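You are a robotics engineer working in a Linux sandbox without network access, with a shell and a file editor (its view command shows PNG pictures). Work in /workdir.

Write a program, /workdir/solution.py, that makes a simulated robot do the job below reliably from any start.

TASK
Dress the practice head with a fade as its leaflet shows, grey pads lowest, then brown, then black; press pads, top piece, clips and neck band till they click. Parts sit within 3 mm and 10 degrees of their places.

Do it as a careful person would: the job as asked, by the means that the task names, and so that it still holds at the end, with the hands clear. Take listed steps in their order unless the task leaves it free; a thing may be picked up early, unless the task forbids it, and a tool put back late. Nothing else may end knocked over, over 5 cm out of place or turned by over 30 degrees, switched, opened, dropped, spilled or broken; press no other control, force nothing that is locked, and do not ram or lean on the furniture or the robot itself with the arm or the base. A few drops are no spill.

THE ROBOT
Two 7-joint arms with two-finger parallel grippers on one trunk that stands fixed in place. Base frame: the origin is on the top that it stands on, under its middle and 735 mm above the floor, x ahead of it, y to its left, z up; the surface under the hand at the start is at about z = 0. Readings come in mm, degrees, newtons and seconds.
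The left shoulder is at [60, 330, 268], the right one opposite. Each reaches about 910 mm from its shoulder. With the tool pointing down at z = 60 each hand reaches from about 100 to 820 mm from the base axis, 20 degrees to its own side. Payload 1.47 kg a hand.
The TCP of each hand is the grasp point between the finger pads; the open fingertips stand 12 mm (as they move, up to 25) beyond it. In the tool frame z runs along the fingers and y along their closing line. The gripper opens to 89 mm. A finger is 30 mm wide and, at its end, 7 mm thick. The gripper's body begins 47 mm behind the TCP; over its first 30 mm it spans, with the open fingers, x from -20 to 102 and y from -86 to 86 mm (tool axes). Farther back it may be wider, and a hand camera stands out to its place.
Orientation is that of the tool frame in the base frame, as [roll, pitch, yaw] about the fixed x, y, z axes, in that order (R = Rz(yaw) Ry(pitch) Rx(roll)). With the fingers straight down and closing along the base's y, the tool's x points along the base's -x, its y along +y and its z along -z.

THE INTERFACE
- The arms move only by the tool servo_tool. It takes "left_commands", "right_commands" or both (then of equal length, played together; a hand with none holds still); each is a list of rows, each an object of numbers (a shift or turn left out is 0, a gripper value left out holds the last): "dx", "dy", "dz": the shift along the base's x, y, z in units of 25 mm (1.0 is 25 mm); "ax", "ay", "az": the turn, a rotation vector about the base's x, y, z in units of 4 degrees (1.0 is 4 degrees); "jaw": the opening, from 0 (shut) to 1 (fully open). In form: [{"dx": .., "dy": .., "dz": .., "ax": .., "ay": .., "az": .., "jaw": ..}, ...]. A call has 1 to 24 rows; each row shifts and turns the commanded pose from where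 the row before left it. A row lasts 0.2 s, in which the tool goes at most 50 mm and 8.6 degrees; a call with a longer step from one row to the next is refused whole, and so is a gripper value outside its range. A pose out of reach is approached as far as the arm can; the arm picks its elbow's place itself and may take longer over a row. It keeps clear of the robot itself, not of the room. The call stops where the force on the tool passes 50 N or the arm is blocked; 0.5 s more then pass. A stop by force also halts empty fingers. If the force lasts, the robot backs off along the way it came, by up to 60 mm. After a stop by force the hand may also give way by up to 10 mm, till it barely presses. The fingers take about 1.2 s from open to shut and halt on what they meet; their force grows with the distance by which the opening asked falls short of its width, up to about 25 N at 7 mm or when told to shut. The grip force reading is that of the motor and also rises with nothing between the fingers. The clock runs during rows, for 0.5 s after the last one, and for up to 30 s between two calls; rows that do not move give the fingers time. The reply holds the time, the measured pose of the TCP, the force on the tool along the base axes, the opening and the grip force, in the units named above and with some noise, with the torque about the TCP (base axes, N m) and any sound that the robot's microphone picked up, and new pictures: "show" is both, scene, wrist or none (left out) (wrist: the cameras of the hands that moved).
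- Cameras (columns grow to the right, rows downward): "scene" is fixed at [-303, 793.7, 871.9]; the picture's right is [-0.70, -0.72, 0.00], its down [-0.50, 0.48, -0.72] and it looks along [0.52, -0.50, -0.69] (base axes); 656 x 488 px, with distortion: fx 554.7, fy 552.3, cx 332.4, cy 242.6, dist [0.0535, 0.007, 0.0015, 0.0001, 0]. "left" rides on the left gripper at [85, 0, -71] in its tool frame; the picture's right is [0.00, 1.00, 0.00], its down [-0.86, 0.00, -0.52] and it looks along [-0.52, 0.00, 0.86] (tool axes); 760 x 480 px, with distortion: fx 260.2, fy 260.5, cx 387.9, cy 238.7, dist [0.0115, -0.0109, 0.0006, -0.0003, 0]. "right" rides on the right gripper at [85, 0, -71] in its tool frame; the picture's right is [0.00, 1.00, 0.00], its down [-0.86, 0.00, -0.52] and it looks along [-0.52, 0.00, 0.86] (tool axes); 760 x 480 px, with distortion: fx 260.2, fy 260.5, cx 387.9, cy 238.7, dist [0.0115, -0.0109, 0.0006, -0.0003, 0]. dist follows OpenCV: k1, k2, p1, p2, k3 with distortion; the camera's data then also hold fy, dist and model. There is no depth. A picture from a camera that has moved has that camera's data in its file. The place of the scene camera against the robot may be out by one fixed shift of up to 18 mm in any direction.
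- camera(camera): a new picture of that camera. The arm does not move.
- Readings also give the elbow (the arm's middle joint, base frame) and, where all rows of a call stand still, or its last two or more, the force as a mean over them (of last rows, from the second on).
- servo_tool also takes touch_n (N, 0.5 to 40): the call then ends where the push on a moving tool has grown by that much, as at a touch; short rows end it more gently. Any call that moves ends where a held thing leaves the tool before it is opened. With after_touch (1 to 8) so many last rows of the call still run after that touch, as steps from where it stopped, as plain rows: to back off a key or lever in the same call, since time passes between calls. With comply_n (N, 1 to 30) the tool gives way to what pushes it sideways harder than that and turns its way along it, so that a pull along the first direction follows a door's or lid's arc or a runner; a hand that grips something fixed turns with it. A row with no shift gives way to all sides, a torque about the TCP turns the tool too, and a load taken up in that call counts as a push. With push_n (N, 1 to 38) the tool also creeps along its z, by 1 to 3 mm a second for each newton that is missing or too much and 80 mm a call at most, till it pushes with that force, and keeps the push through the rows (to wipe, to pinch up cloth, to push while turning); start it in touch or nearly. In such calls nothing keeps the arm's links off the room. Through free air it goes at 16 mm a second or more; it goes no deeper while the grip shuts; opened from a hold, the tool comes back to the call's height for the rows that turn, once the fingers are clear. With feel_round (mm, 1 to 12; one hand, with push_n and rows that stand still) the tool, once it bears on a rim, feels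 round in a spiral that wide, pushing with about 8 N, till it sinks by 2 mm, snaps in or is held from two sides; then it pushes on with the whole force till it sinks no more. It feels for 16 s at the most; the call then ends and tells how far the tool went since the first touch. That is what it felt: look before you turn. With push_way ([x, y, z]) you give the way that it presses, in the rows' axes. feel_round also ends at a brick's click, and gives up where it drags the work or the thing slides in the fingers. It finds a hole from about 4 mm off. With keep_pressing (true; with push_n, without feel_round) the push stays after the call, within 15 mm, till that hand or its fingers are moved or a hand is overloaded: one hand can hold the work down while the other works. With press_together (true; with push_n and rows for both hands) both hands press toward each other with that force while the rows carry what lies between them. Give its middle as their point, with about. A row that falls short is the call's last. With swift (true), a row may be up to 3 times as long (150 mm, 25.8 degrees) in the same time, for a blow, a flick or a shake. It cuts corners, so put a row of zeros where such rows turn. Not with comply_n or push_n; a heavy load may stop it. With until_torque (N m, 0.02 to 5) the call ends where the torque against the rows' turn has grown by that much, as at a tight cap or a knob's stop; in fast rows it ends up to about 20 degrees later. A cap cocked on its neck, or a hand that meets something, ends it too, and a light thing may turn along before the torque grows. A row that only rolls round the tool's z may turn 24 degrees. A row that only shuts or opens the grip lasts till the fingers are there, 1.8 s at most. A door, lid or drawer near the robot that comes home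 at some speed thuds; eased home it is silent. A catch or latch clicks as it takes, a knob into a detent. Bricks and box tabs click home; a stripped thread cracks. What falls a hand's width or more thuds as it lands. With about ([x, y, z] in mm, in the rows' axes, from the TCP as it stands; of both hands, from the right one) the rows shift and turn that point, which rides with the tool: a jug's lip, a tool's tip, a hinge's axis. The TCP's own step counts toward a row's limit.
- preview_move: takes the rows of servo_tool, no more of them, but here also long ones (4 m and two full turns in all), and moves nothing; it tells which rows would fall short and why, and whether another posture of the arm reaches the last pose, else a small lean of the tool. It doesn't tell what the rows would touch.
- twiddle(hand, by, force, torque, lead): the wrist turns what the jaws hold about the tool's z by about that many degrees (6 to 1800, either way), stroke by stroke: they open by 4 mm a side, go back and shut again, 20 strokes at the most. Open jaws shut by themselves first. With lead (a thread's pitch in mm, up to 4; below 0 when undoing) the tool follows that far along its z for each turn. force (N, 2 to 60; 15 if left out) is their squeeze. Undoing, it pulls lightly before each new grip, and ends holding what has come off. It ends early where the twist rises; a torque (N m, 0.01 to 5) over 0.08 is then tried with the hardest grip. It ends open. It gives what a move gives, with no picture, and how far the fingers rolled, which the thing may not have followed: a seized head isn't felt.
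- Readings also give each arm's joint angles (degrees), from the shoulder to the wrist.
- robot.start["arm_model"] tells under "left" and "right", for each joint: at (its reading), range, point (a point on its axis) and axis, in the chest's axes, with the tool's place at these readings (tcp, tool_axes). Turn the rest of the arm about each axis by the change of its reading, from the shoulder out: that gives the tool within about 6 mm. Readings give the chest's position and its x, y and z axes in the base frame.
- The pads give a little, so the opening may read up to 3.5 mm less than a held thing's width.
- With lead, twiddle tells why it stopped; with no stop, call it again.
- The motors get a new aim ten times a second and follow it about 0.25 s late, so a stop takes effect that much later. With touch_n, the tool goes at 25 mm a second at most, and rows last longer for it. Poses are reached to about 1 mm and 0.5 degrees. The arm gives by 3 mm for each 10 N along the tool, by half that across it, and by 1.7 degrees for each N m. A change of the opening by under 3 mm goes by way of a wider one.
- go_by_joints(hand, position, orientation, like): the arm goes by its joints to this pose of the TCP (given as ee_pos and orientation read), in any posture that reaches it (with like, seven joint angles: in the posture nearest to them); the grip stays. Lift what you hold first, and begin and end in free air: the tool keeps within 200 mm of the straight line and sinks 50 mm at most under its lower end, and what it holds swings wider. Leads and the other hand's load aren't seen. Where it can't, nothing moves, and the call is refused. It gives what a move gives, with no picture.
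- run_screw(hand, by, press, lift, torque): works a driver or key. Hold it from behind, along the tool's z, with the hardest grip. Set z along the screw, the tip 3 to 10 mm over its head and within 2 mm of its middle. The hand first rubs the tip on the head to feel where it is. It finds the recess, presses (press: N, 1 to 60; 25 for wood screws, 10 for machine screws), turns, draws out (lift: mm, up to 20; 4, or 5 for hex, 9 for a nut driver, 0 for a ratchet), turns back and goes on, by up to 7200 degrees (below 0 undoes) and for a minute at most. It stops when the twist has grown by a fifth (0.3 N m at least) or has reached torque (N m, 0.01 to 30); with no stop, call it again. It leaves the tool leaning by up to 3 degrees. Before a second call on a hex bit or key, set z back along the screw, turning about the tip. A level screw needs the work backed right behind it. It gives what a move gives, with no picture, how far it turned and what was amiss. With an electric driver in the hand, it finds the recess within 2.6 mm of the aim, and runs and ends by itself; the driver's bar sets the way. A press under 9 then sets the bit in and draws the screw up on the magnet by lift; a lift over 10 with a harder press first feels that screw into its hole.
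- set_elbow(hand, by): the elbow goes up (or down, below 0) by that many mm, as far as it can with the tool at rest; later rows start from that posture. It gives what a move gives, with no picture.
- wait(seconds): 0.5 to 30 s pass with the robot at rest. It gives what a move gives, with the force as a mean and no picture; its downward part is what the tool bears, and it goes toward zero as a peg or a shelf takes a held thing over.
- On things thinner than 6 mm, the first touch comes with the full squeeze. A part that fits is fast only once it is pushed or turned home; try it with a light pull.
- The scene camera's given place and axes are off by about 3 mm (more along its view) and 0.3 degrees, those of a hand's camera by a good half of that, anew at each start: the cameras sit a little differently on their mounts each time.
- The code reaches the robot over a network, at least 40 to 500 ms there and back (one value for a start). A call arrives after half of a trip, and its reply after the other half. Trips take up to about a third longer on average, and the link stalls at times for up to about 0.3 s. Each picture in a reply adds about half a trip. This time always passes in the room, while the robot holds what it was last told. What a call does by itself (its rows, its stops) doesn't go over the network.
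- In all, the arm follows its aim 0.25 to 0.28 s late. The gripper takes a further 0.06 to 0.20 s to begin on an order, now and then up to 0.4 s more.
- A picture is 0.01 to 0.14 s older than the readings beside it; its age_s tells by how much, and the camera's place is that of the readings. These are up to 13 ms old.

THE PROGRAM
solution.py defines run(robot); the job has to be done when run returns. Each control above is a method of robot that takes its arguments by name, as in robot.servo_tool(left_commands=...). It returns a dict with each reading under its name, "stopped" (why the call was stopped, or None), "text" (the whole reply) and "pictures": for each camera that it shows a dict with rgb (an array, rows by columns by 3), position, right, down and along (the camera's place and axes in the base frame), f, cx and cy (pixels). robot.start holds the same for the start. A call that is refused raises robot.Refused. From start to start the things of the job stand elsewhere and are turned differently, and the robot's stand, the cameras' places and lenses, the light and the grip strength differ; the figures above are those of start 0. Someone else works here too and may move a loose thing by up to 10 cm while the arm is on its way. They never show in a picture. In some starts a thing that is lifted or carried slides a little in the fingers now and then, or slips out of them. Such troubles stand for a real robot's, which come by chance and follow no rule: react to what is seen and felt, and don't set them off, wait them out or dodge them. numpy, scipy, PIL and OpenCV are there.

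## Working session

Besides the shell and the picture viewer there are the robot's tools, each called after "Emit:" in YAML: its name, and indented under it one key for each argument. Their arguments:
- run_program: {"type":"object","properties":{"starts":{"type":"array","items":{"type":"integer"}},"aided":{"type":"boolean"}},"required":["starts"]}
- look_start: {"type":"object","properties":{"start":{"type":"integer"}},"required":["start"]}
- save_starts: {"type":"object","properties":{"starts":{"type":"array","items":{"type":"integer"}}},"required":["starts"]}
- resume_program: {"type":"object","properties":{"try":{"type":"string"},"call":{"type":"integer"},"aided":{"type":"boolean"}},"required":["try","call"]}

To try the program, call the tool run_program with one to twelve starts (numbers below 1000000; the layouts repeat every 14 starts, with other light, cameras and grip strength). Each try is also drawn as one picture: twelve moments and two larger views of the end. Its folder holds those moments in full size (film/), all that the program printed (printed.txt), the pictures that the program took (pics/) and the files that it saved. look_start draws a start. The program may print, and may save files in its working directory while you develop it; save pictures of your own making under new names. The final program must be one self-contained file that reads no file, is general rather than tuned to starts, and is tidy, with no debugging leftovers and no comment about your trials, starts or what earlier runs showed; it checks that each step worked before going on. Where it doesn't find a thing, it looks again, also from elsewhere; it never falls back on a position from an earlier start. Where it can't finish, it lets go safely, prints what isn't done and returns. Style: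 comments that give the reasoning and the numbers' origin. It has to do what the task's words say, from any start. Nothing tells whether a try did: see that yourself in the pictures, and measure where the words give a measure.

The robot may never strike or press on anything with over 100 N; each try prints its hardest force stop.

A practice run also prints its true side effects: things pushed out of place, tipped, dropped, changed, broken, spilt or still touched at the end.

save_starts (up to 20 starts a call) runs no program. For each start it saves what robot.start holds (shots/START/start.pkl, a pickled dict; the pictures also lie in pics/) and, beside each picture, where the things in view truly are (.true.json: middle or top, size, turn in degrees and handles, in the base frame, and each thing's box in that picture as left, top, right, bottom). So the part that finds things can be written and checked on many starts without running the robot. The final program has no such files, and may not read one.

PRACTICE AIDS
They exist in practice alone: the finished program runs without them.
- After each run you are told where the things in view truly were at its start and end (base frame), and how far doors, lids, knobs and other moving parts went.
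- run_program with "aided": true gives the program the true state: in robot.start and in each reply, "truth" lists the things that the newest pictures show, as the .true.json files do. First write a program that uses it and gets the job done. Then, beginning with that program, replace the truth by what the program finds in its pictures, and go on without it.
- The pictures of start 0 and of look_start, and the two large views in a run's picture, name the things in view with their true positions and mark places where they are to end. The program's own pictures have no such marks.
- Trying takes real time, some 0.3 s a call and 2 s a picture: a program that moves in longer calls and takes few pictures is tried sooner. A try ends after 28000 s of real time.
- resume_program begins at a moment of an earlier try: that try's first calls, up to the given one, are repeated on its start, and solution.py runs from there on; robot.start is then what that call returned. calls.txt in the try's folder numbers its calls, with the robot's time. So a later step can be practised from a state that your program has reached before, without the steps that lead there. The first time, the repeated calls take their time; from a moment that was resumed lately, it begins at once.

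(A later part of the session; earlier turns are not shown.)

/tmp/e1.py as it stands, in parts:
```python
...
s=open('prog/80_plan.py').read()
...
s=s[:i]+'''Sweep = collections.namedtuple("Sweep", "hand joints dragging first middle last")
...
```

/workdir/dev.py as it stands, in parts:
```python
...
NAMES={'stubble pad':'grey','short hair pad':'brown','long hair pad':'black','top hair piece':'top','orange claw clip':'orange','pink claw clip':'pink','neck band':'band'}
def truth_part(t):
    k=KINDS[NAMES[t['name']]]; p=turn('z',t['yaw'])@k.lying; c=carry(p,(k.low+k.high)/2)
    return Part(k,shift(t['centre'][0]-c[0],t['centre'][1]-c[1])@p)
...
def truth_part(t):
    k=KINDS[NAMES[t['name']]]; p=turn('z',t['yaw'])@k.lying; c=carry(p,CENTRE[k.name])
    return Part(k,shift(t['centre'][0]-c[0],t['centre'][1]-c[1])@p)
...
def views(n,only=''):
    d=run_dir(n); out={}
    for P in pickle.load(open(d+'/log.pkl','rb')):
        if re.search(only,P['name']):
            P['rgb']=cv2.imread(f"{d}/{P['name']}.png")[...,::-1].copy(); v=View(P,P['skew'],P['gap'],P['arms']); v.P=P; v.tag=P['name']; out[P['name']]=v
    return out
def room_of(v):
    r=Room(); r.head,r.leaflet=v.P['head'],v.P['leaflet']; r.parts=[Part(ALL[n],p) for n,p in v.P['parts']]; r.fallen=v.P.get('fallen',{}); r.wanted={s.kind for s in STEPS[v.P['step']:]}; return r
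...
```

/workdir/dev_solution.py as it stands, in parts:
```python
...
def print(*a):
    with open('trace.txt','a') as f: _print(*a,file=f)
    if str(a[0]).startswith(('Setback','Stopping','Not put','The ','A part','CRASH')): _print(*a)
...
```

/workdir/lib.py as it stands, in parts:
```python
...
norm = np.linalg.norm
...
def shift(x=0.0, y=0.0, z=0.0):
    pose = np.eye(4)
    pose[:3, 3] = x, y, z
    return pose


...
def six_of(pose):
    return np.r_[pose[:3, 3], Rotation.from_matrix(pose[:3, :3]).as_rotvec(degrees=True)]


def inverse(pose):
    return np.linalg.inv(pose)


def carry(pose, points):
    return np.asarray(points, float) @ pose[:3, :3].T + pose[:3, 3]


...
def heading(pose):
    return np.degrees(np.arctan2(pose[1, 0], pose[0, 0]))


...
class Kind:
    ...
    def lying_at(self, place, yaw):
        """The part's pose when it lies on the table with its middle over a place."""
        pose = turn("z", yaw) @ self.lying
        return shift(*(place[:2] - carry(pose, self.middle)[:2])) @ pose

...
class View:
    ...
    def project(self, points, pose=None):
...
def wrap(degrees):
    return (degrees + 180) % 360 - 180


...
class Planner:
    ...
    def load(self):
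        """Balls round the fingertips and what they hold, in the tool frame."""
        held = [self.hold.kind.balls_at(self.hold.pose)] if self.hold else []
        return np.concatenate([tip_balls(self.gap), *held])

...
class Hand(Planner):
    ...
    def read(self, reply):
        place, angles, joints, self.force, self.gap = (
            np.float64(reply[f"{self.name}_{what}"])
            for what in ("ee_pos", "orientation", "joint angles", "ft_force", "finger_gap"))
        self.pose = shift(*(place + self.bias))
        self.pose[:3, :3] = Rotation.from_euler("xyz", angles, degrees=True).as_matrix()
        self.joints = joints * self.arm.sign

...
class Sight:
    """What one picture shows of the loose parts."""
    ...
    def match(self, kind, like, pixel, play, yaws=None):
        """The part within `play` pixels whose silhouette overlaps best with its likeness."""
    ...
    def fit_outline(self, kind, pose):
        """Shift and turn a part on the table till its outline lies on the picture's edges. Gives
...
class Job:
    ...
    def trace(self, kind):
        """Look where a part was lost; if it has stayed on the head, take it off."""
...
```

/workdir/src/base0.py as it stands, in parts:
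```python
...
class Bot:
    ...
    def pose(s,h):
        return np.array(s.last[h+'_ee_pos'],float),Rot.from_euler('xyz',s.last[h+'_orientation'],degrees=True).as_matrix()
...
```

View /workdir/v/a.jpg

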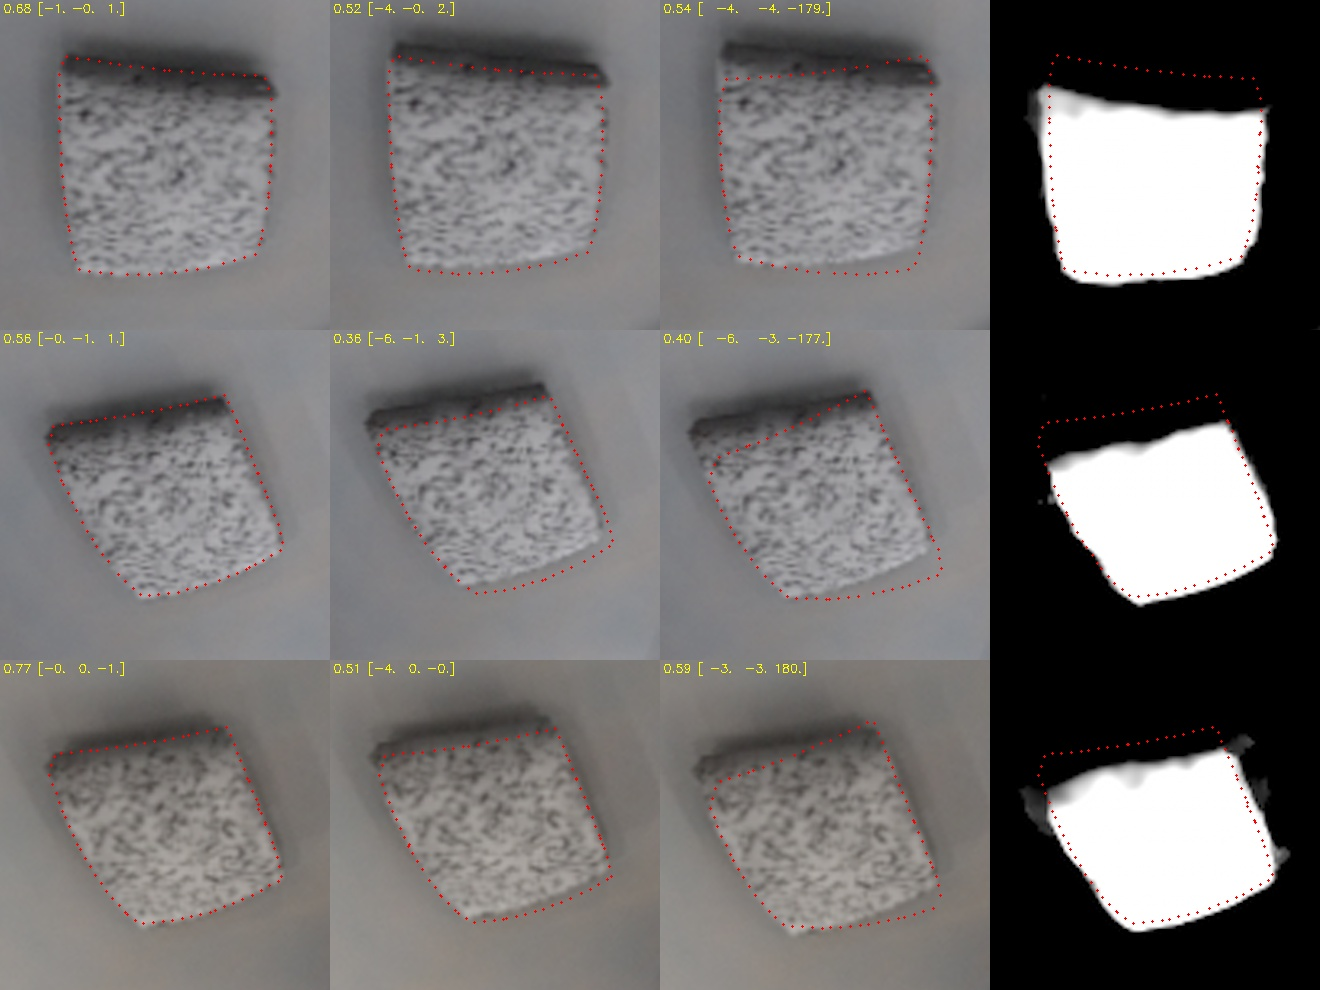

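```bash
cd /workdir && cat > t_lead.py <<'E'
from dev import *
import sys,os
out=[]
for d in sorted(glob.glob('runs/02[89]*')+glob.glob('runs/030*'))[int(sys.argv[1])::2]:
    run='%d.%s'%(int(d[5:8]),d.split('start')[1]); tr=open(d+'/trace.txt').read()
    L={m[3]:(m[1],np.array(m[2].split(),float)) for m in re.finditer(r'seen (grey|black|top|brown) \[(.*?)\].* (\d+_measure)',tr)}
    for v in views(run,'|'.join(L)).values():
        n,pl=L[v.tag]; T=[truth_part(t) for t in v.P['truth'] if NAMES.get(t['name'])==n and t.get('tilt',0)<10]; T=[t for t in T if norm(t.place-pl)<15]
        if not T: continue
        t=T[0]; r=room_of(v); s=Sight(v,r); k=t.kind; m=s.match(k,s.likeness[k.colour]*s.open,v.project(t.place),30); res={}; t0=time.time()
        for end in (0,180):
            p0=k.lying_at(m.place,heading(m.pose)+end)
            for o in ((0,0),(4,0),(-4,0),(0,3),(0,-3)):
                p,f=s.fit_outline(k,shift(*p0[:2,:2]@o)@p0); e=six_of(inverse(t.pose)@p); res[end,o]=(f,*(carry(p,k.middle)-t.place)[:2]@t.pose[:2,:2],wrap(heading(p)-heading(t.pose)))
        out.append((run,v.tag,n,res,time.time()-t0))
pickle.dump(out,open('lead%s.pkl'%sys.argv[1],'wb'))
E
(timeout 570 python t_lead.py 0 & timeout 570 python t_lead.py 1; wait); cat > t_lead2.py <<'E'
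import pickle,numpy as np
np.set_printoptions(precision=2,suppress=True,linewidth=200)
O=pickle.load(open('lead0.pkl','rb'))+pickle.load(open('lead1.pkl','rb')); print(len(O),np.mean([o[4] for o in O]))
S=[(0,0),(4,0),(-4,0),(0,3),(0,-3)]
for n in ('grey','black','top','brown'):
  for ns in (1,3,5):
    A=[]
    for run,tag,k,res,_ in O:
        if k!=n: continue
        b=sorted((max(res[e,o] for o in S[:ns]) for e in (0,180)),reverse=True); A.append(((b[0][0]-b[1][0])*(1 if abs(b[0][3])<90 else -1),abs(b[0][1]),abs(b[0][2]),abs((b[0][3]+90)%180-90)))
    A=np.array(A); print(n,ns,len(A),np.sort(A[:,0])[:12] if n!='brown' else '','ex',np.sort(A[:,1])[-5:],'rms',np.sqrt((A[:,1:]**2).mean(0)))
E
python t_lead2.py
```

```text
520 0.14152769904870252
grey 1 162 [-0.08 -0.04 -0.02 -0.    0.01  0.02  0.05  0.1   0.12  0.14  0.14  0.15] ex [3.17 4.22 4.9  5.57 6.42] rms [1.17 1.3  6.86]
grey 3 162 [0.   0.   0.01 0.09 0.09 0.1  0.1  0.11 0.12 0.12 0.12 0.14] ex [1.86 1.87 2.07 2.31 5.56] rms [0.92 1.32 6.78]
grey 5 162 [0.   0.   0.01 0.08 0.1  0.1  0.12 0.12 0.13 0.13 0.13 0.14] ex [1.86 1.87 2.07 2.31 5.56] rms [0.91 1.2  6.77]
black 1 155 [-0.02  0.03  0.04  0.04  0.04  0.06  0.07  0.08  0.08  0.08  0.08  0.08] ex [1.63 1.78 1.89 1.91 2.01] rms [0.66 1.14 1.83]
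black 3 155 [0.03 0.03 0.04 0.05 0.05 0.05 0.06 0.06 0.07 0.07 0.07 0.07] ex [1.63 1.78 1.89 1.91 3.93] rms [0.72 1.15 1.78]
black 5 155 [0.03 0.04 0.05 0.06 0.06 0.07 0.07 0.07 0.07 0.08 0.08 0.08] ex [1.54 1.56 1.6  1.65 1.86] rms [0.61 1.03 1.57]
top 1 40 [0.09 0.1  0.14 0.15 0.15 0.16 0.17 0.17 0.18 0.19 0.2  0.2 ] ex [1.1  1.13 1.52 1.8  1.89] rms [0.75 1.39 1.  ]
top 3 40 [0.09 0.1  0.13 0.14 0.14 0.15 0.15 0.16 0.17 0.18 0.18 0.2 ] ex [1.1  1.23 1.49 1.8  1.89] rms [0.75 1.39 0.97]
top 5 40 [0.1  0.14 0.14 0.14 0.15 0.15 0.16 0.16 0.18 0.18 0.2  0.2 ] ex [1.1  1.23 1.49 1.8  1.89] rms [0.75 1.32 0.88]
brown 1 163  ex [1.69 1.7  1.81 2.   3.01] rms [0.84 0.81 0.78]
brown 3 163  ex [4.29 4.37 5.64 5.97 6.21] rms [1.27 0.81 0.76]
brown 5 163  ex [3.89 4.29 4.37 5.97 6.21] rms [1.2  0.76 0.72]
```

```bash
cd /workdir && ls prog && wc -l prog/* && cat prog/75_table*
```

```text
10_geometry.py
20_shapes.py
25_parts.py
30_camera.py
35_fit.py
40_head.py
60_arm.py
65_room.py
70_hand.py
75_table.py
78_held.py
80_plan.py
85_handle.py
90_job.py
    89 prog/10_geometry.py
    48 prog/20_shapes.py
   165 prog/25_parts.py
   110 prog/30_camera.py
    87 prog/35_fit.py
   110 prog/40_head.py
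   111 prog/60_arm.py
   115 prog/65_room.py
   463 prog/70_hand.py
   213 prog/75_table.py
    75 prog/78_held.py
   186 prog/80_plan.py
   211 prog/85_handle.py
   355 prog/90_job.py
  2338 total


# --------------------------------------------------------------------------- finding the parts

def ramp(values, low, high):
    return np.clip((values - low) / (high - low), 0, 1)


def weighted_blur(image, weight, sigma):
    """Blur that takes in only the weighted pixels, from four times as far where there are none."""
    weight = weight.astype(np.float32)[..., None]
    both = np.concatenate([image * weight, weight], -1)
    both = blur(both, sigma) + 0.02 * blur(both, 4 * sigma) + 1e-4 * both.mean((0, 1))
    return both[..., :-1] / (both[..., -1:] + 1e-12)


def table_in(view, room):
    """The mask of the pixels that see our stretch of the table past the fixtures and the arms."""
    height, width = view.rgb.shape[:2]
    pixels = np.stack(np.meshgrid(np.arange(1.5, width, 4), np.arange(1.5, height, 4)), -1)
    ways = view.rays(pixels)
    length = view.place[2] / np.maximum(-ways[:, 2], 0.05)
    free = (ways[:, 2] < -0.3) & (room.inside(view.place + ways * length[:, None]) > 6)
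    ways, length = ways[free], length[free]
    centres, radii = view.arms[:, :3] - view.place, view.arms[:, 3] + 5
    along = ways @ centres.T
    nearest = np.clip(along, 0, length[:, None])
    hit = ((centres ** 2).sum(1) + nearest * (nearest - 2 * along) < radii ** 2).any(1)
    gone = np.full(len(ways), 20.0)
    for _ in range(40):  # each ray advances by as much as is surely empty
        going = np.flatnonzero(~hit & (gone < length))
        gaps = room.fixed_distance(view.place + ways[going] * gone[going, None])
        hit[going] = gaps < 2
        gone[going] += np.maximum(gaps, 6)
    free[free] = ~hit
    mask = cv2.resize(free.reshape(pixels.shape[:2]).astype(np.float32), (width, height))
    return (mask > 0.9) & (view.own_hand() == 0)


COLOURS = {"orange": (1, 0, -1), "pink": (1, -1, 0), "band": (-1, 0, 1)}  # what sets them off


class Sight:
    """What one picture shows of the loose parts."""

    def __init__(self, view, room):
        self.view, self.open = view, table_in(view, room)
        kinds = [*KINDS.values(), *(kind for kind in OVERTURNED if kind.name in room.fallen)]
        self.kinds = [kind for kind in kinds if kind.upright in room.wanted]
        # What was sought in vain may stand on an edge, so that its silhouette hardly fits.
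        self.least = {kind: 0.2 if kind in room.missed else 0.5 for kind in self.kinds}
        tone = view.tones
        # Fine contrast: about 0.003 on the bare table and over 0.025 on any hair.
        busy = blur(abs(view.detail), 1.2)
        # The band and the clips are smooth too, but tinted.
        tint = blur(tone[..., 1], 1.5)
        tinted = abs(tint - np.median(np.r_[tint[self.open & (busy < 0.012)], 0])) > 0.16
        islands = self.islands(busy)
        bare = self.open & (cv2.dilate(busy + islands, disc(3)) < 0.012) & ~tinted
        table = cv2.resize(weighted_blur(tone[2::4, 2::4], bare[2::4, 2::4], 4), busy.shape[::-1])
        light, warm, rose = np.moveaxis(blur(tone, 0.7) - table, -1, 0)
        pink, band = ramp(rose, 0.15, 0.35), ramp(-warm, 0.17, 0.3)
        orange = ramp(warm + 0.3 * ramp(light, 0, 0.8), 0.5, 0.7) * (1 - pink)  # gloss pales it
        plain = (1 - cv2.dilate(np.max([pink, band, orange], 0), disc(2))) * self.open
        edged = cv2.dilate(ramp(busy, 0.01, 0.02), disc(2))
        rough = cv2.erode(edged, disc(4)) * plain
        # An overturned piece of hair shows its smooth back as an island, and its sides round it.
        backs = cv2.erode(np.maximum(edged, cv2.dilate(islands, disc(10))), disc(4))
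        backs = np.maximum(backs, tinted) * cv2.dilate(islands, disc(16)) * plain
        # Against the table, a grey back is 0.45 lighter, a brown one 0.26 warmer and a black one
        # 0.12 cooler.
        light, warm, _ = np.moveaxis(weighted_blur(tone - table, islands, 2.5), -1, 0)
        self.likeness = {"grey back": backs * ramp(light, 0.2, 0.3),
                         "brown back": backs * ramp(warm, 0.1, 0.18),
                         "black back": backs * ramp(-warm, 0.03, 0.06)}
        # Likewise grey hair is 0.15 lighter, black 0.75 darker and brown 0.3 warmer.
        light, warm, _ = np.moveaxis(weighted_blur(tone - table, rough, 2.5), -1, 0)
        brown, dark = ramp(warm, 0.08, 0.18), ramp(-light, 0.15, 0.35)
        self.likeness.update(black=rough * (1 - brown) * dark, brown=rough * brown, band=band,
                             orange=orange, pink=pink, grey=rough * (1 - brown) * (1 - dark))

    def islands(self, busy):
        """The mask of the smooth patches that edges cut off from the table. The top piece, the
        largest part, covers some 10000 square mm."""
        tone = blur(self.view.tones, 1.5)
        grain = busy * np.exp(tone[..., 0])  # in grey levels it is the same in light and dark
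        edges = ((grain > 2.5 * np.median(np.r_[grain[self.open], 0]))
                 | (norm(np.gradient(tone, axis=(0, 1)), axis=(0, 3)) > 0.03))
        calm = self.open & (cv2.dilate(edges.astype(np.uint8), disc(4)) == 0)
        _, labels, areas, _ = self.blobs(calm)
        return ((100 < areas) & (areas < 11000)).astype(np.float32)[labels]

    def blobs(self, mask):
        """A mask's patches: their spans in pixels, labels, areas on the table and middles."""
        _, labels, stats, middles = cv2.connectedComponentsWithStats(mask.astype(np.uint8))
        areas = [0] + [size * self.scale(at) ** 2 for size, at in zip(stats[1:, 4], middles[1:])]
        return stats[:, 2:4].max(1), labels, np.array(areas), middles

    def shows(self, part):
        """False if the part's place is in plain view from above and it isn't there."""
        covered, up = self.view.shadow(part.pieces) > 0, self.view.place - part.place
        seen = covered & self.open
        return (up[2] < 0.75 * norm(up) or seen.sum() < 30 + 0.5 * covered.sum()
                or self.likeness[part.kind.colour][seen].mean() > 0.3)

    def confirms(self, part, wary):
        """Whether a part that was measured still lies at that place. Unless `wary`, it is enough
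        that something does."""
        # Seen at a slant, a part shines and loses its colour, but stays full of edges.
        like = np.maximum(self.likeness[part.kind.colour], sum(self.likeness[row] for row in ROWS))
        pixel, yaws = self.view.project(part.place), [heading(part.pose)]
        there, nearby = (self.match(part.kind, like, pixel, play, yaws).overlap for play in (4, 30))
        pose, fit = self.fit_outline(part.kind, part.pose)
        if there < 0.5 or nearby - there > 0.04: print("  confirm", np.round([there, nearby - there, fit, apart(pose, part.pose)[0]], 2).tolist(), self.view.tag)  #DEV
        outlined = fit > 0.55 and apart(pose, part.pose)[0] < 3
        return there > 0.3 and (not wary or outlined or there > nearby - 0.05)

    def parts(self):
        """The parts in the picture: each blob of a colour, the largest first, is given to the
        kind that explains it best."""
        found, unexplained = [], self.open.copy()
        for colour, like in self.likeness.items():
            kinds = [kind for kind in self.kinds if kind.colour == colour]
            untried = blur(like, 1.0) > 0.5
            for _ in range(8 * bool(kinds)):
                spans, labels, areas, middles = self.blobs(untried & unexplained)
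                blob = areas.argmax()
                if areas[blob] < 0.2 * min(np.prod((kind.high - kind.low)[:2]) for kind in kinds):
                    break
                matches = [self.match(kind, like * unexplained, middles[blob], spans[blob] // 2)
                           for kind in kinds]
                best = max(match.overlap for match in matches)
                matches = [self.settle(match) for match in matches
                           if match.overlap > max(self.least[match.kind], best - 0.1)]
                if matches:
                    found.append(max(matches, key=lambda match: match.trust))
                    found[-1].rivals = matches  #DEV
                    unexplained &= self.view.shadow(found[-1].pieces, 3) == 0
                else:
                    untried &= labels != blob
        return found

    def scale(self, pixel):
        """The mm that one pixel spans on the table."""
        place = self.view.at_height(pixel, 10)
        return carry(inverse(self.view.pose), place)[2] / self.view.focal[0]

    def match(self, kind, like, pixel, play, yaws=None):
        """The part within `play` pixels whose silhouette overlaps best with its likeness."""
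        view, best = self.view, Part(kind, None)
        place = view.at_height(pixel, kind.lying_at((0, 0), 0)[2] @ np.r_[kind.middle, 1])
        half = int(min(0.75 * norm(kind.high - kind.low) / self.scale(pixel), 200)) + 6
        corner = np.round(pixel) - half

        def window(image):
            move = np.c_[np.eye(2), play - corner]
            return cv2.warpAffine(image.astype(np.float32), move, (2 * (half + play),) * 2)

        # A hidden pixel counts a little against a pose, so that no part is put out of sight.
        like, counted = window(like), 0.3 + 0.7 * window(self.open)
        for yaw in yaws or range(0, 180 if kind.symmetric else 360, 12):
            stamp = np.zeros((2 * half,) * 2, np.float32)
            for piece in view.project(carry(kind.lying_at(place, yaw), kind.pieces)) - corner:
                cv2.fillConvexPoly(stamp, cv2.convexHull(np.round(piece).astype(np.int32)), 1)
            ring = cv2.dilate(stamp, disc(2 + half // 10)) - stamp
            inside, area, outside = (cv2.matchTemplate(image, mask, cv2.TM_CCORR) for image, mask
                                     in ((like, stamp), (counted, stamp), (like, ring)))
            _, overlap, _, at = cv2.minMaxLoc(inside / (area + 1.5 * outside + 1))
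            if overlap > best.overlap:
                best.pose = kind.lying_at(view.at_height(pixel + at - play, place[2]), yaw)
                best.overlap = overlap
        return best

    def fit_outline(self, kind, pose):
        """Shift and turn a part on the table till its outline lies on the picture's edges. Gives
        its pose and the share of the outline that fits."""
        view, middle = self.view, shift(*carry(pose, kind.middle))
        if kind.name in COLOURS:
            colour = view.rgb @ np.float32(COLOURS[kind.name]) / np.median(view.rgb[::4, ::4])
            find = functools.partial(steepest_fall, colour, least=0.03)
        else:
            find = functools.partial(outermost_edge, view.slope)

        def moved(trial):
            return middle @ nudge(trial) @ inverse(middle) @ pose

        def misses(trial):
            return edges.misses(moved(trial))

        values = np.zeros(6)
        for reach in (5, 3.5, 2.5, 2.5):
            points, normals = outline(view, kind.pieces, moved(values))
            pixels = view.project(carry(moved(values), points))
            shown = sample(self.open.astype(np.float32), (pixels + 2 * normals)[None])[0] > 0.99
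            if shown.sum() < 8:
                return pose, 0.0
            edges = Edges(view, moved(values), points[shown], normals[shown],
                          functools.partial(find, reach=reach))
            values = adjust(misses, values, np.array([20, 20, 0, 0, 0, 30.0]), reach / 4)
        return moved(values), np.exp(-misses(values) ** 2 / 2).sum() / edges.sought

    def settle(self, part):
        """Let the outline settle a part's pose, and which of its ends is the wide one."""
        kind, middle = part.kind, part.place
        fits = sorted((self.fit_outline(kind, kind.lying_at(middle, heading(part.pose) + end))
                       for end in ((0,) if kind.symmetric else (0, 180))), key=lambda fit: -fit[1])
        part.pose, part.fit = fits[0]
        part.lead = 1.0 if kind.symmetric else part.fit - fits[1][1]
        around = self.view.shadow(part.pieces, 5)
        hidden = 1 - (around & self.open).sum() / (around.sum() + 1)
        part.trust = (part.overlap + 0.4 * part.fit - 0.5 * hidden
                      - norm(middle - self.view.place) / 2000)
        return part
```

```bash
cd /workdir && cat prog/90_job*
```

```text
# ------------------------------------------------------------------------------------- the job

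class Step:
    """A kind of part and its place in the head's frame."""

    def __init__(self, name, seat):
        self.kind, self.seat = KINDS[name], seat


# The leaflet's steps in their order. A row is filled from one side to the other, so that no pad
# has to go in between two others.
STEPS = [*(Step(colour, on_skull(ROWS[colour], column)) for colour in ROWS for column in COLUMNS),
         Step("top", STUD_FRAMES[-1]),
         *(Step(colour, STUD_FRAMES[-1] @ tuft) for colour, tuft in TUFTS.items()),
         Step("band", NECK)]


class Job:
    """Does one action at a time, each chosen from what is then known of the room."""

    def __init__(self, robot):
        self.robot, self.room = robot, Room()
        self.hands = left, right = [Hand(robot, name, self.room) for name in HANDS]
        left.other, right.other = right, left
        self.done = []
        self.ways = {}  # for each step, how its part can be pressed on
        self.setbacks = 0  # since the last part went on
        self.searches = 0  # how often since then the whole table was searched in vain
        self.snags = []  # where since then a part couldn't be made out or taken

    @property
    def to_do(self):
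        return [step for step in STEPS if step not in self.done]

    def dare(self, daring):
        for hand in self.hands:
            hand.dare(daring)

    def look_at(self, hands, target, distance, yaw=180):
        """Look at a place with the first of these hands that can, from as straight above as its
        surroundings allow and with the hand turned as near to `yaw` as it can be."""
        corners = target + box((-22, 22), (-22, 22), [5])
        swings = (0, 45, -45, 90, -90, 135, -135, 180)
        # After each setback the look comes from another side and at another slant.
        pitches = (8 if self.setbacks % 2 else 22, 0, -15)
        for hand, pitch, swing in itertools.product(hands, pitches, swings):
            pose = gaze(target, distance, yaw + swing + 70 * self.setbacks, pitch)
            lines = np.linspace(corners, (pose @ MOUNT)[:3, 3], 30)[3:]
            columns = norm(lines[5:, :, None, :2] - KEEP_OUT[:, :2], axis=-1) - 60
            in_sight = self.room.fixed_distance(lines).min() > 8 and columns.min() > 0
            station = in_sight and hand.station([pose], OPEN)
            if station and station.merit > -25:
                hand.travel(station.joints)
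                hand.grip(OPEN)  # open fingers hide least
                return hand.look()
        return None

    def nearest(self, place):
        return sorted(self.hands, key=lambda hand: norm(hand.arm.base[:3, 3] - place))

    def survey(self):
        """Find the head, the leaflet and the loose parts, and learn how the cameras sit."""
        views = [hand.view_of(self.robot.start) for hand in self.hands]
        lookouts = list(box([350], (-400, 400, -150, 150), [LEAFLET_FACE[2] + 15]))
        while (head := spot_head(views)) is None:
            if not lookouts:
                raise GiveUp("the head isn't to be seen")
            place = lookouts.pop()
            views += filter(None, [self.look_at(self.nearest(place), place, 200)])
        self.room.head, self.room.leaflet = head, spot_leaflet(views, head)
        for hand in self.nearest(head[:3, 3]):
            views += self.calibrate(hand)
        self.room.leaflet = spot_leaflet(views, self.room.head)
        for view in views:
            self.take_in(view)
        print("head", six_of(self.room.head), "leaflet", six_of(self.room.leaflet), "parts", len(self.room.parts))  #DEV

    def calibrate(self, hand):
        """Let a hand measure the studs from all round; one that can't will only pass parts on to
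        the other. Gives the views."""
        target, views = carry(self.room.head, [0, 0, 205]), []
        way = hand.arm.base[:3, 3] - target
        for yaws in ((-100, -20, 30, 110), (140, 60, 0, -60)):
            for yaw, pitch in zip(yaws + np.degrees(np.arctan2(way[1], way[0])), (0, 31, -5, 0)):
                station = hand.station([gaze(target, 260, yaw, pitch)], hand.gap)
                if station:
                    hand.travel(station.joints)
                    views.append(hand.look())
            if len(views) >= 3:
                head, skew, share = measure_head(views, self.room.head)
                print(hand.name, len(views), six_of(head), six_of(skew), round(share, 2))  #DEV
                if share > 0.5:
                    self.room.head, hand.head, hand.skew = head, head, skew
                    break
        return views

    def take_in(self, view):
        """Bring the list of loose parts up to date with a picture. Gives those newly entered."""
        sight, entered = Sight(view, self.room), []
        parts = [part for part in self.room.parts
                 if part.kind.upright in self.room.wanted and sight.shows(part)]
        for new in sight.parts():
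            # Of two parts at one place one is mistaken, unless one has fallen on the other.
            rivals = [old for old in parts
                      if min(old.distance(new.place), new.distance(old.place)) < 5
                      and not self.room.missed & ({old.kind.upright} ^ {new.kind.upright})]
            if all(new.trust > old.trust and not old.measured_by for old in rivals):
                parts = [old for old in parts if old not in rivals] + [new]
                entered.append(new)
        self.room.parts = parts
        return [part for part in entered if part in parts]

    def candidates(self, kind):
        """The loose parts of a kind: no more of them than are still to be put on."""
        parts = [part for part in self.room.parts if part.kind.upright is kind]
        parts.sort(key=lambda part: -part.trust)
        return parts[:sum(step.kind is kind for step in self.to_do)]

    def measure(self, sought, pick):
        """Find a part's exact pose from nearby, with the hand that is to take it, if any."""
        title, place = sought.kind.title, sought.place
        if pick:
            view = self.look_at([pick.hand], place, 200, heading(pick.pose @ pick.grasp.tool) + 180)
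            if not view:
                pick.hand.travel(pick.station.joints)
                view = pick.hand.look()
        else:
            view = self.look_at(self.nearest(place), place, 200)
        self.room.parts.remove(sought)
        for part in self.take_in(view) if view else ():
            if part.kind.name == sought.kind.name and norm(part.place - place) < 60:
                print("  seen", kname(part.kind), part.place, "%.0f ov %.2f fit %.2f lead %.2f" % (heading(part.pose), part.overlap, part.fit, part.lead), "moved %.0f %.0f" % apart(part.pose, sought.pose), dev_error(view, part), view.tag)  #DEV
                # If the two hands see it at different places, it doesn't lie flat on the table.
                agreed = not sought.measured_by or norm(part.place - place) < 6
                if pick and agreed and part.overlap > 0.6 and part.lead > 0.05:
                    part.measured_by = pick.hand
                    return
        if not pick:
            raise OutOfReach(f"no hand can get at the {title}")
        raise Trouble(f"the {title} didn't show clearly where it was expected")

    def scan(self, place):
        """Look at the stretch of table round a place."""
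        view = self.look_at(self.nearest(place), place, 330)
        if view:
            self.take_in(view)

    def trace(self, kind):
        """Look where a part was lost; if it has stayed on the head, take it off."""
        head, place = self.room.head, self.room.fallen[kind.name]
        over_head = head_distance(carry(inverse(head), place + [0, 0, 120])) < 40
        if over_head and kind.name in (*ROWS, "band") and self.setbacks < 6:
            seat = next(step.seat for step in STEPS if step.kind is kind)
            target = carry(head, [1.3 * seat[0, 3], 0, 250])
            view = self.look_at(self.nearest(target), target, 170)
            worn = [piece for step in self.done
                    for piece in carry(head @ step.seat, step.kind.pieces)]
            spot = view and spot_stray(view, head, kind, worn)
            print("  stray", spot is not None and six_of(head @ spot), view and view.tag)  #DEV
            if ways := spot is not None and mountings(self.hands, kind, spot):
                _, hand, grasp, station = ways[0]
                hand.grip(grasp.opening)
                hand.travel(station.joints)
                away, seat = hand.aim, hand.head @ spot
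                deep = Grasp(grasp.width, shift(z=1), grasp.yaw, grasp.lean)
                take_back(hand, kind, deep, seat, grasp.opening + 8)
                hand.back_off((shift(*15 * seat[:3, 2]) @ hand.aim, 5), (away, 15))
                hand.check_hold()
                if not hand.hold:
                    raise Trouble(f"the {kind.title} couldn't be taken off the head")
                return
        self.scan(place)

    def search(self, kind):
        """Look over the table, stretch by stretch, till a part of this kind shows."""
        places = carry(self.room.head, box((-230, -10, 210), range(-440, 560, 190), [10]))
        first = self.room.fallen.get(kind.name, self.room.head[:3, 3])
        for place in self.snags[-1:] + sorted(places, key=lambda place: norm(place - first)):
            self.scan(place)
            if self.candidates(kind):
                return
        self.searches += 1
        self.room.missed.add(kind)
        raise (Trouble if self.searches < 6 else GiveUp)(f"no {kind.title} is to be seen")

    def set_aside(self, hand, ways=()):
        """Put the held part on the table, if possible so that one of `ways` can take it up."""
        hold, options = hand.hold, []
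        for spot in itertools.islice(free_spots(self.room, hold.kind), 16):
            for yaw in range(0, 360, 45):
                part = Part(hold.kind, hold.kind.lying_at(spot, yaw), trust=1.0)
                if station := table_station(hand, part, part.pose @ inverse(hold.pose), hold.grasp):
                    again = next(picks(ways, [part]), None)
                    merit = again.merit - ways[0].merit if again else -100 * bool(ways)
                    merit -= peril([hand.pose[:3, 3], spot + [0, 0, LIFT]])
                    options.append((station.merit + merit, part, station))
            options.sort(key=lambda option: -option[0])
            if len(options) > 3 and options[3][0] > -30:
                break
        if not options:
            raise OutOfReach(f"there is no room to put down the {hold.kind.title}")
        low = ((part, station) for _, part, station in options[:12]
               if hand.haul(hand.here, station, hand.gap, hand.load(), least=station.merit - 25))
        print("  aside", options[0][0].round())  #DEV
        put_down(hand, *next(low, options[0][1:]))

    def carry_to(self, hand, step):
        """Bring the held part in front of its place."""
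        for _ in range(3):
            planned = hand.hold.pose
            station = head_station(hand, step.seat, planned, hand.gap)
            if not station:
                break
            hand.bring(station)
            hand.hold.update(hand.look())
            if max(apart(planned, hand.hold.pose)) < 4:  # else the station may no longer do
                return
        raise Trouble(f"the {step.kind.title} has slid too far in the fingers")

    def mount(self, hand, step):
        """Press the held part on; it counts as done only if it snaps."""
        self.carry_to(hand, step)
        grasp, seat, away, snaps = hand.hold.grasp, hand.head @ step.seat, hand.aim, self.room.snaps
        set_on(hand, seat)
        if self.room.fast <= len(self.done):
            press_home(hand, step.kind, seat, grasp)
        if self.room.snaps == snaps:
            take_back(hand, step.kind, grasp, seat, grasp.opening)
        else:
            self.done.append(step)
            self.setbacks, self.searches, self.snags, self.room.missed = 0, 0, [], set()
            self.dare(False)
        hand.back_off((shift(*15 * seat[:3, 2]) @ hand.aim, 5), (away, 15))
        if step not in self.done:
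            raise Trouble(f"the {step.kind.title} didn't snap")

    def secure(self):
        """A part has popped loose: press all again, from the newest outward, till it snaps back
        or is found missing."""
        newest = self.done[-1].seat
        for step in sorted(self.done, key=lambda step: apart(step.seat, newest)[0]):
            _, hand, grasp, station = self.ways[step][0]
            hand.grip(grasp.width)
            hand.travel(station.joints)
            away, seat = hand.aim, hand.head @ step.seat
            if press_home(hand, step.kind, seat, grasp) < -4 and self.room.fast < len(self.done):
                self.done.remove(step)
                self.room.lose(step.kind, seat[:3, 3])
            hand.back_off((away, 15))
            if self.room.fast >= len(self.done):
                return
        print("A part popped, and none snapped when all were pressed again: one may be loose.")
        self.room.fast = len(self.done)

    def take(self, part, pick):
        """Measure a part, or pick it up if that is done. After three failures at one place it is
        pushed elsewhere instead."""
        snags = sum(norm(place - part.place) < 50 for place in self.snags)
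        patience = 1 if part.kind in self.room.missed else 3
        try:
            if plan := snags >= patience and sweep(self.hands, part):
                print("  SHOVE", kname(part.kind), part.place)  #DEV
                self.snags = []
                shove(part, plan)
            elif not pick or part.measured_by is not pick.hand:
                self.measure(part, pick)
            else:
                pick_up(pick, wary=not snags)
        except Trouble:
            self.snags.append(part.place)
            raise

    def advance(self, step):
        """Take the next action toward getting a step done."""
        kind = step.kind
        if self.setbacks > 1:  # something may have knocked its part over
            self.room.fallen.setdefault(kind.name, self.room.head[:3, 3])
        if self.setbacks or step not in self.ways:
            self.ways[step] = mountings(self.hands, kind, step.seat)
        if not self.ways[step]:
            raise OutOfReach(f"no hand reaches the place of the {kind.title}")
        for hand in self.hands:
            if hand.hold:
                self.set_aside(hand, self.ways[step] if hand.hold.kind is kind else ())
        if self.room.unchecked:
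            self.trace(self.room.unchecked.pop())
            return
        if not self.candidates(kind):
            self.search(kind)
        parts = self.candidates(kind)
        # A part that no hand can both take and press on is first moved to a better place.
        direct = direct_pick(self.ways[step], [part for part in parts if part.kind is kind])
        pick = direct or any_pick(self.hands, parts)
        if not pick and self.setbacks > 1:  # a neighbour may be in the way
            pick = any_pick(self.hands, [part for part in self.room.parts if part not in parts
                                         and part.distance(parts[-1].place) < 60])
        if pick: print(kname(pick.part.kind), pick.hand.name, "direct" if direct else "RELAY", "w", pick.grasp.width, "lean", pick.grasp.lean, "cost", round(pick.grasp.cost), "merit %.0f" % pick.merit, pick.part.place, "t", pick.hand.time, "call", self.robot.n)  #DEV
        self.take(pick.part if pick else parts[-1], pick)
        if pick and pick.hand.hold:
            if direct:
                self.mount(pick.hand, step)
            elif pick.part.kind in OVERTURNED:
                turn_over(pick.hand)

    def dress(self):
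        """A part takes two actions, and two more each time it has to be moved or turned over."""
        for _ in range(12 * len(STEPS)):
            if self.robot.n > 760: print("Stopping: dev time"); return  #DEV
            self.room.fast = min(max(self.room.fast, 0), len(self.done))
            self.room.wanted = {step.kind for step in self.to_do}
            try:
                if self.room.fast < len(self.done) and not any(hand.hold for hand in self.hands):
                    self.secure()
                elif self.to_do:
                    self.advance(self.to_do[0])
                else:
                    return
            except Trouble as trouble:
                print(f"Setback: {trouble}.")
                self.setbacks += 1
                if isinstance(trouble, OutOfReach) or self.setbacks == 5:
                    self.dare(True)
                if self.setbacks > 12: raise GiveUp("dev")  #DEV
                if self.setbacks > 20:
                    break
        raise GiveUp("too many setbacks")

    def finish(self):
        """Put down whatever is still held and take the hands away."""
        for hand in 3 * sorted(self.hands, key=lambda hand: not hand.hold):
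            try:
                if hand.hold:
                    self.set_aside(hand)
                hand.park()
            except Trouble as trouble:
                print(f"Setback: {trouble}.")
                self.dare(True)


def run(robot):
    robot = Recorder(robot)  #DEV
    job = Job(robot)
    robot.job = job  #DEV
    try:
        job.survey()
        job.dress()
    except (Trouble, GiveUp) as trouble:
        print(f"Stopping: {trouble}.")
    job.finish()
    if job.to_do:
        print("Not put on:", ", ".join(step.kind.title for step in job.to_do) + ".")
    else:
        print("The head is dressed.")
```

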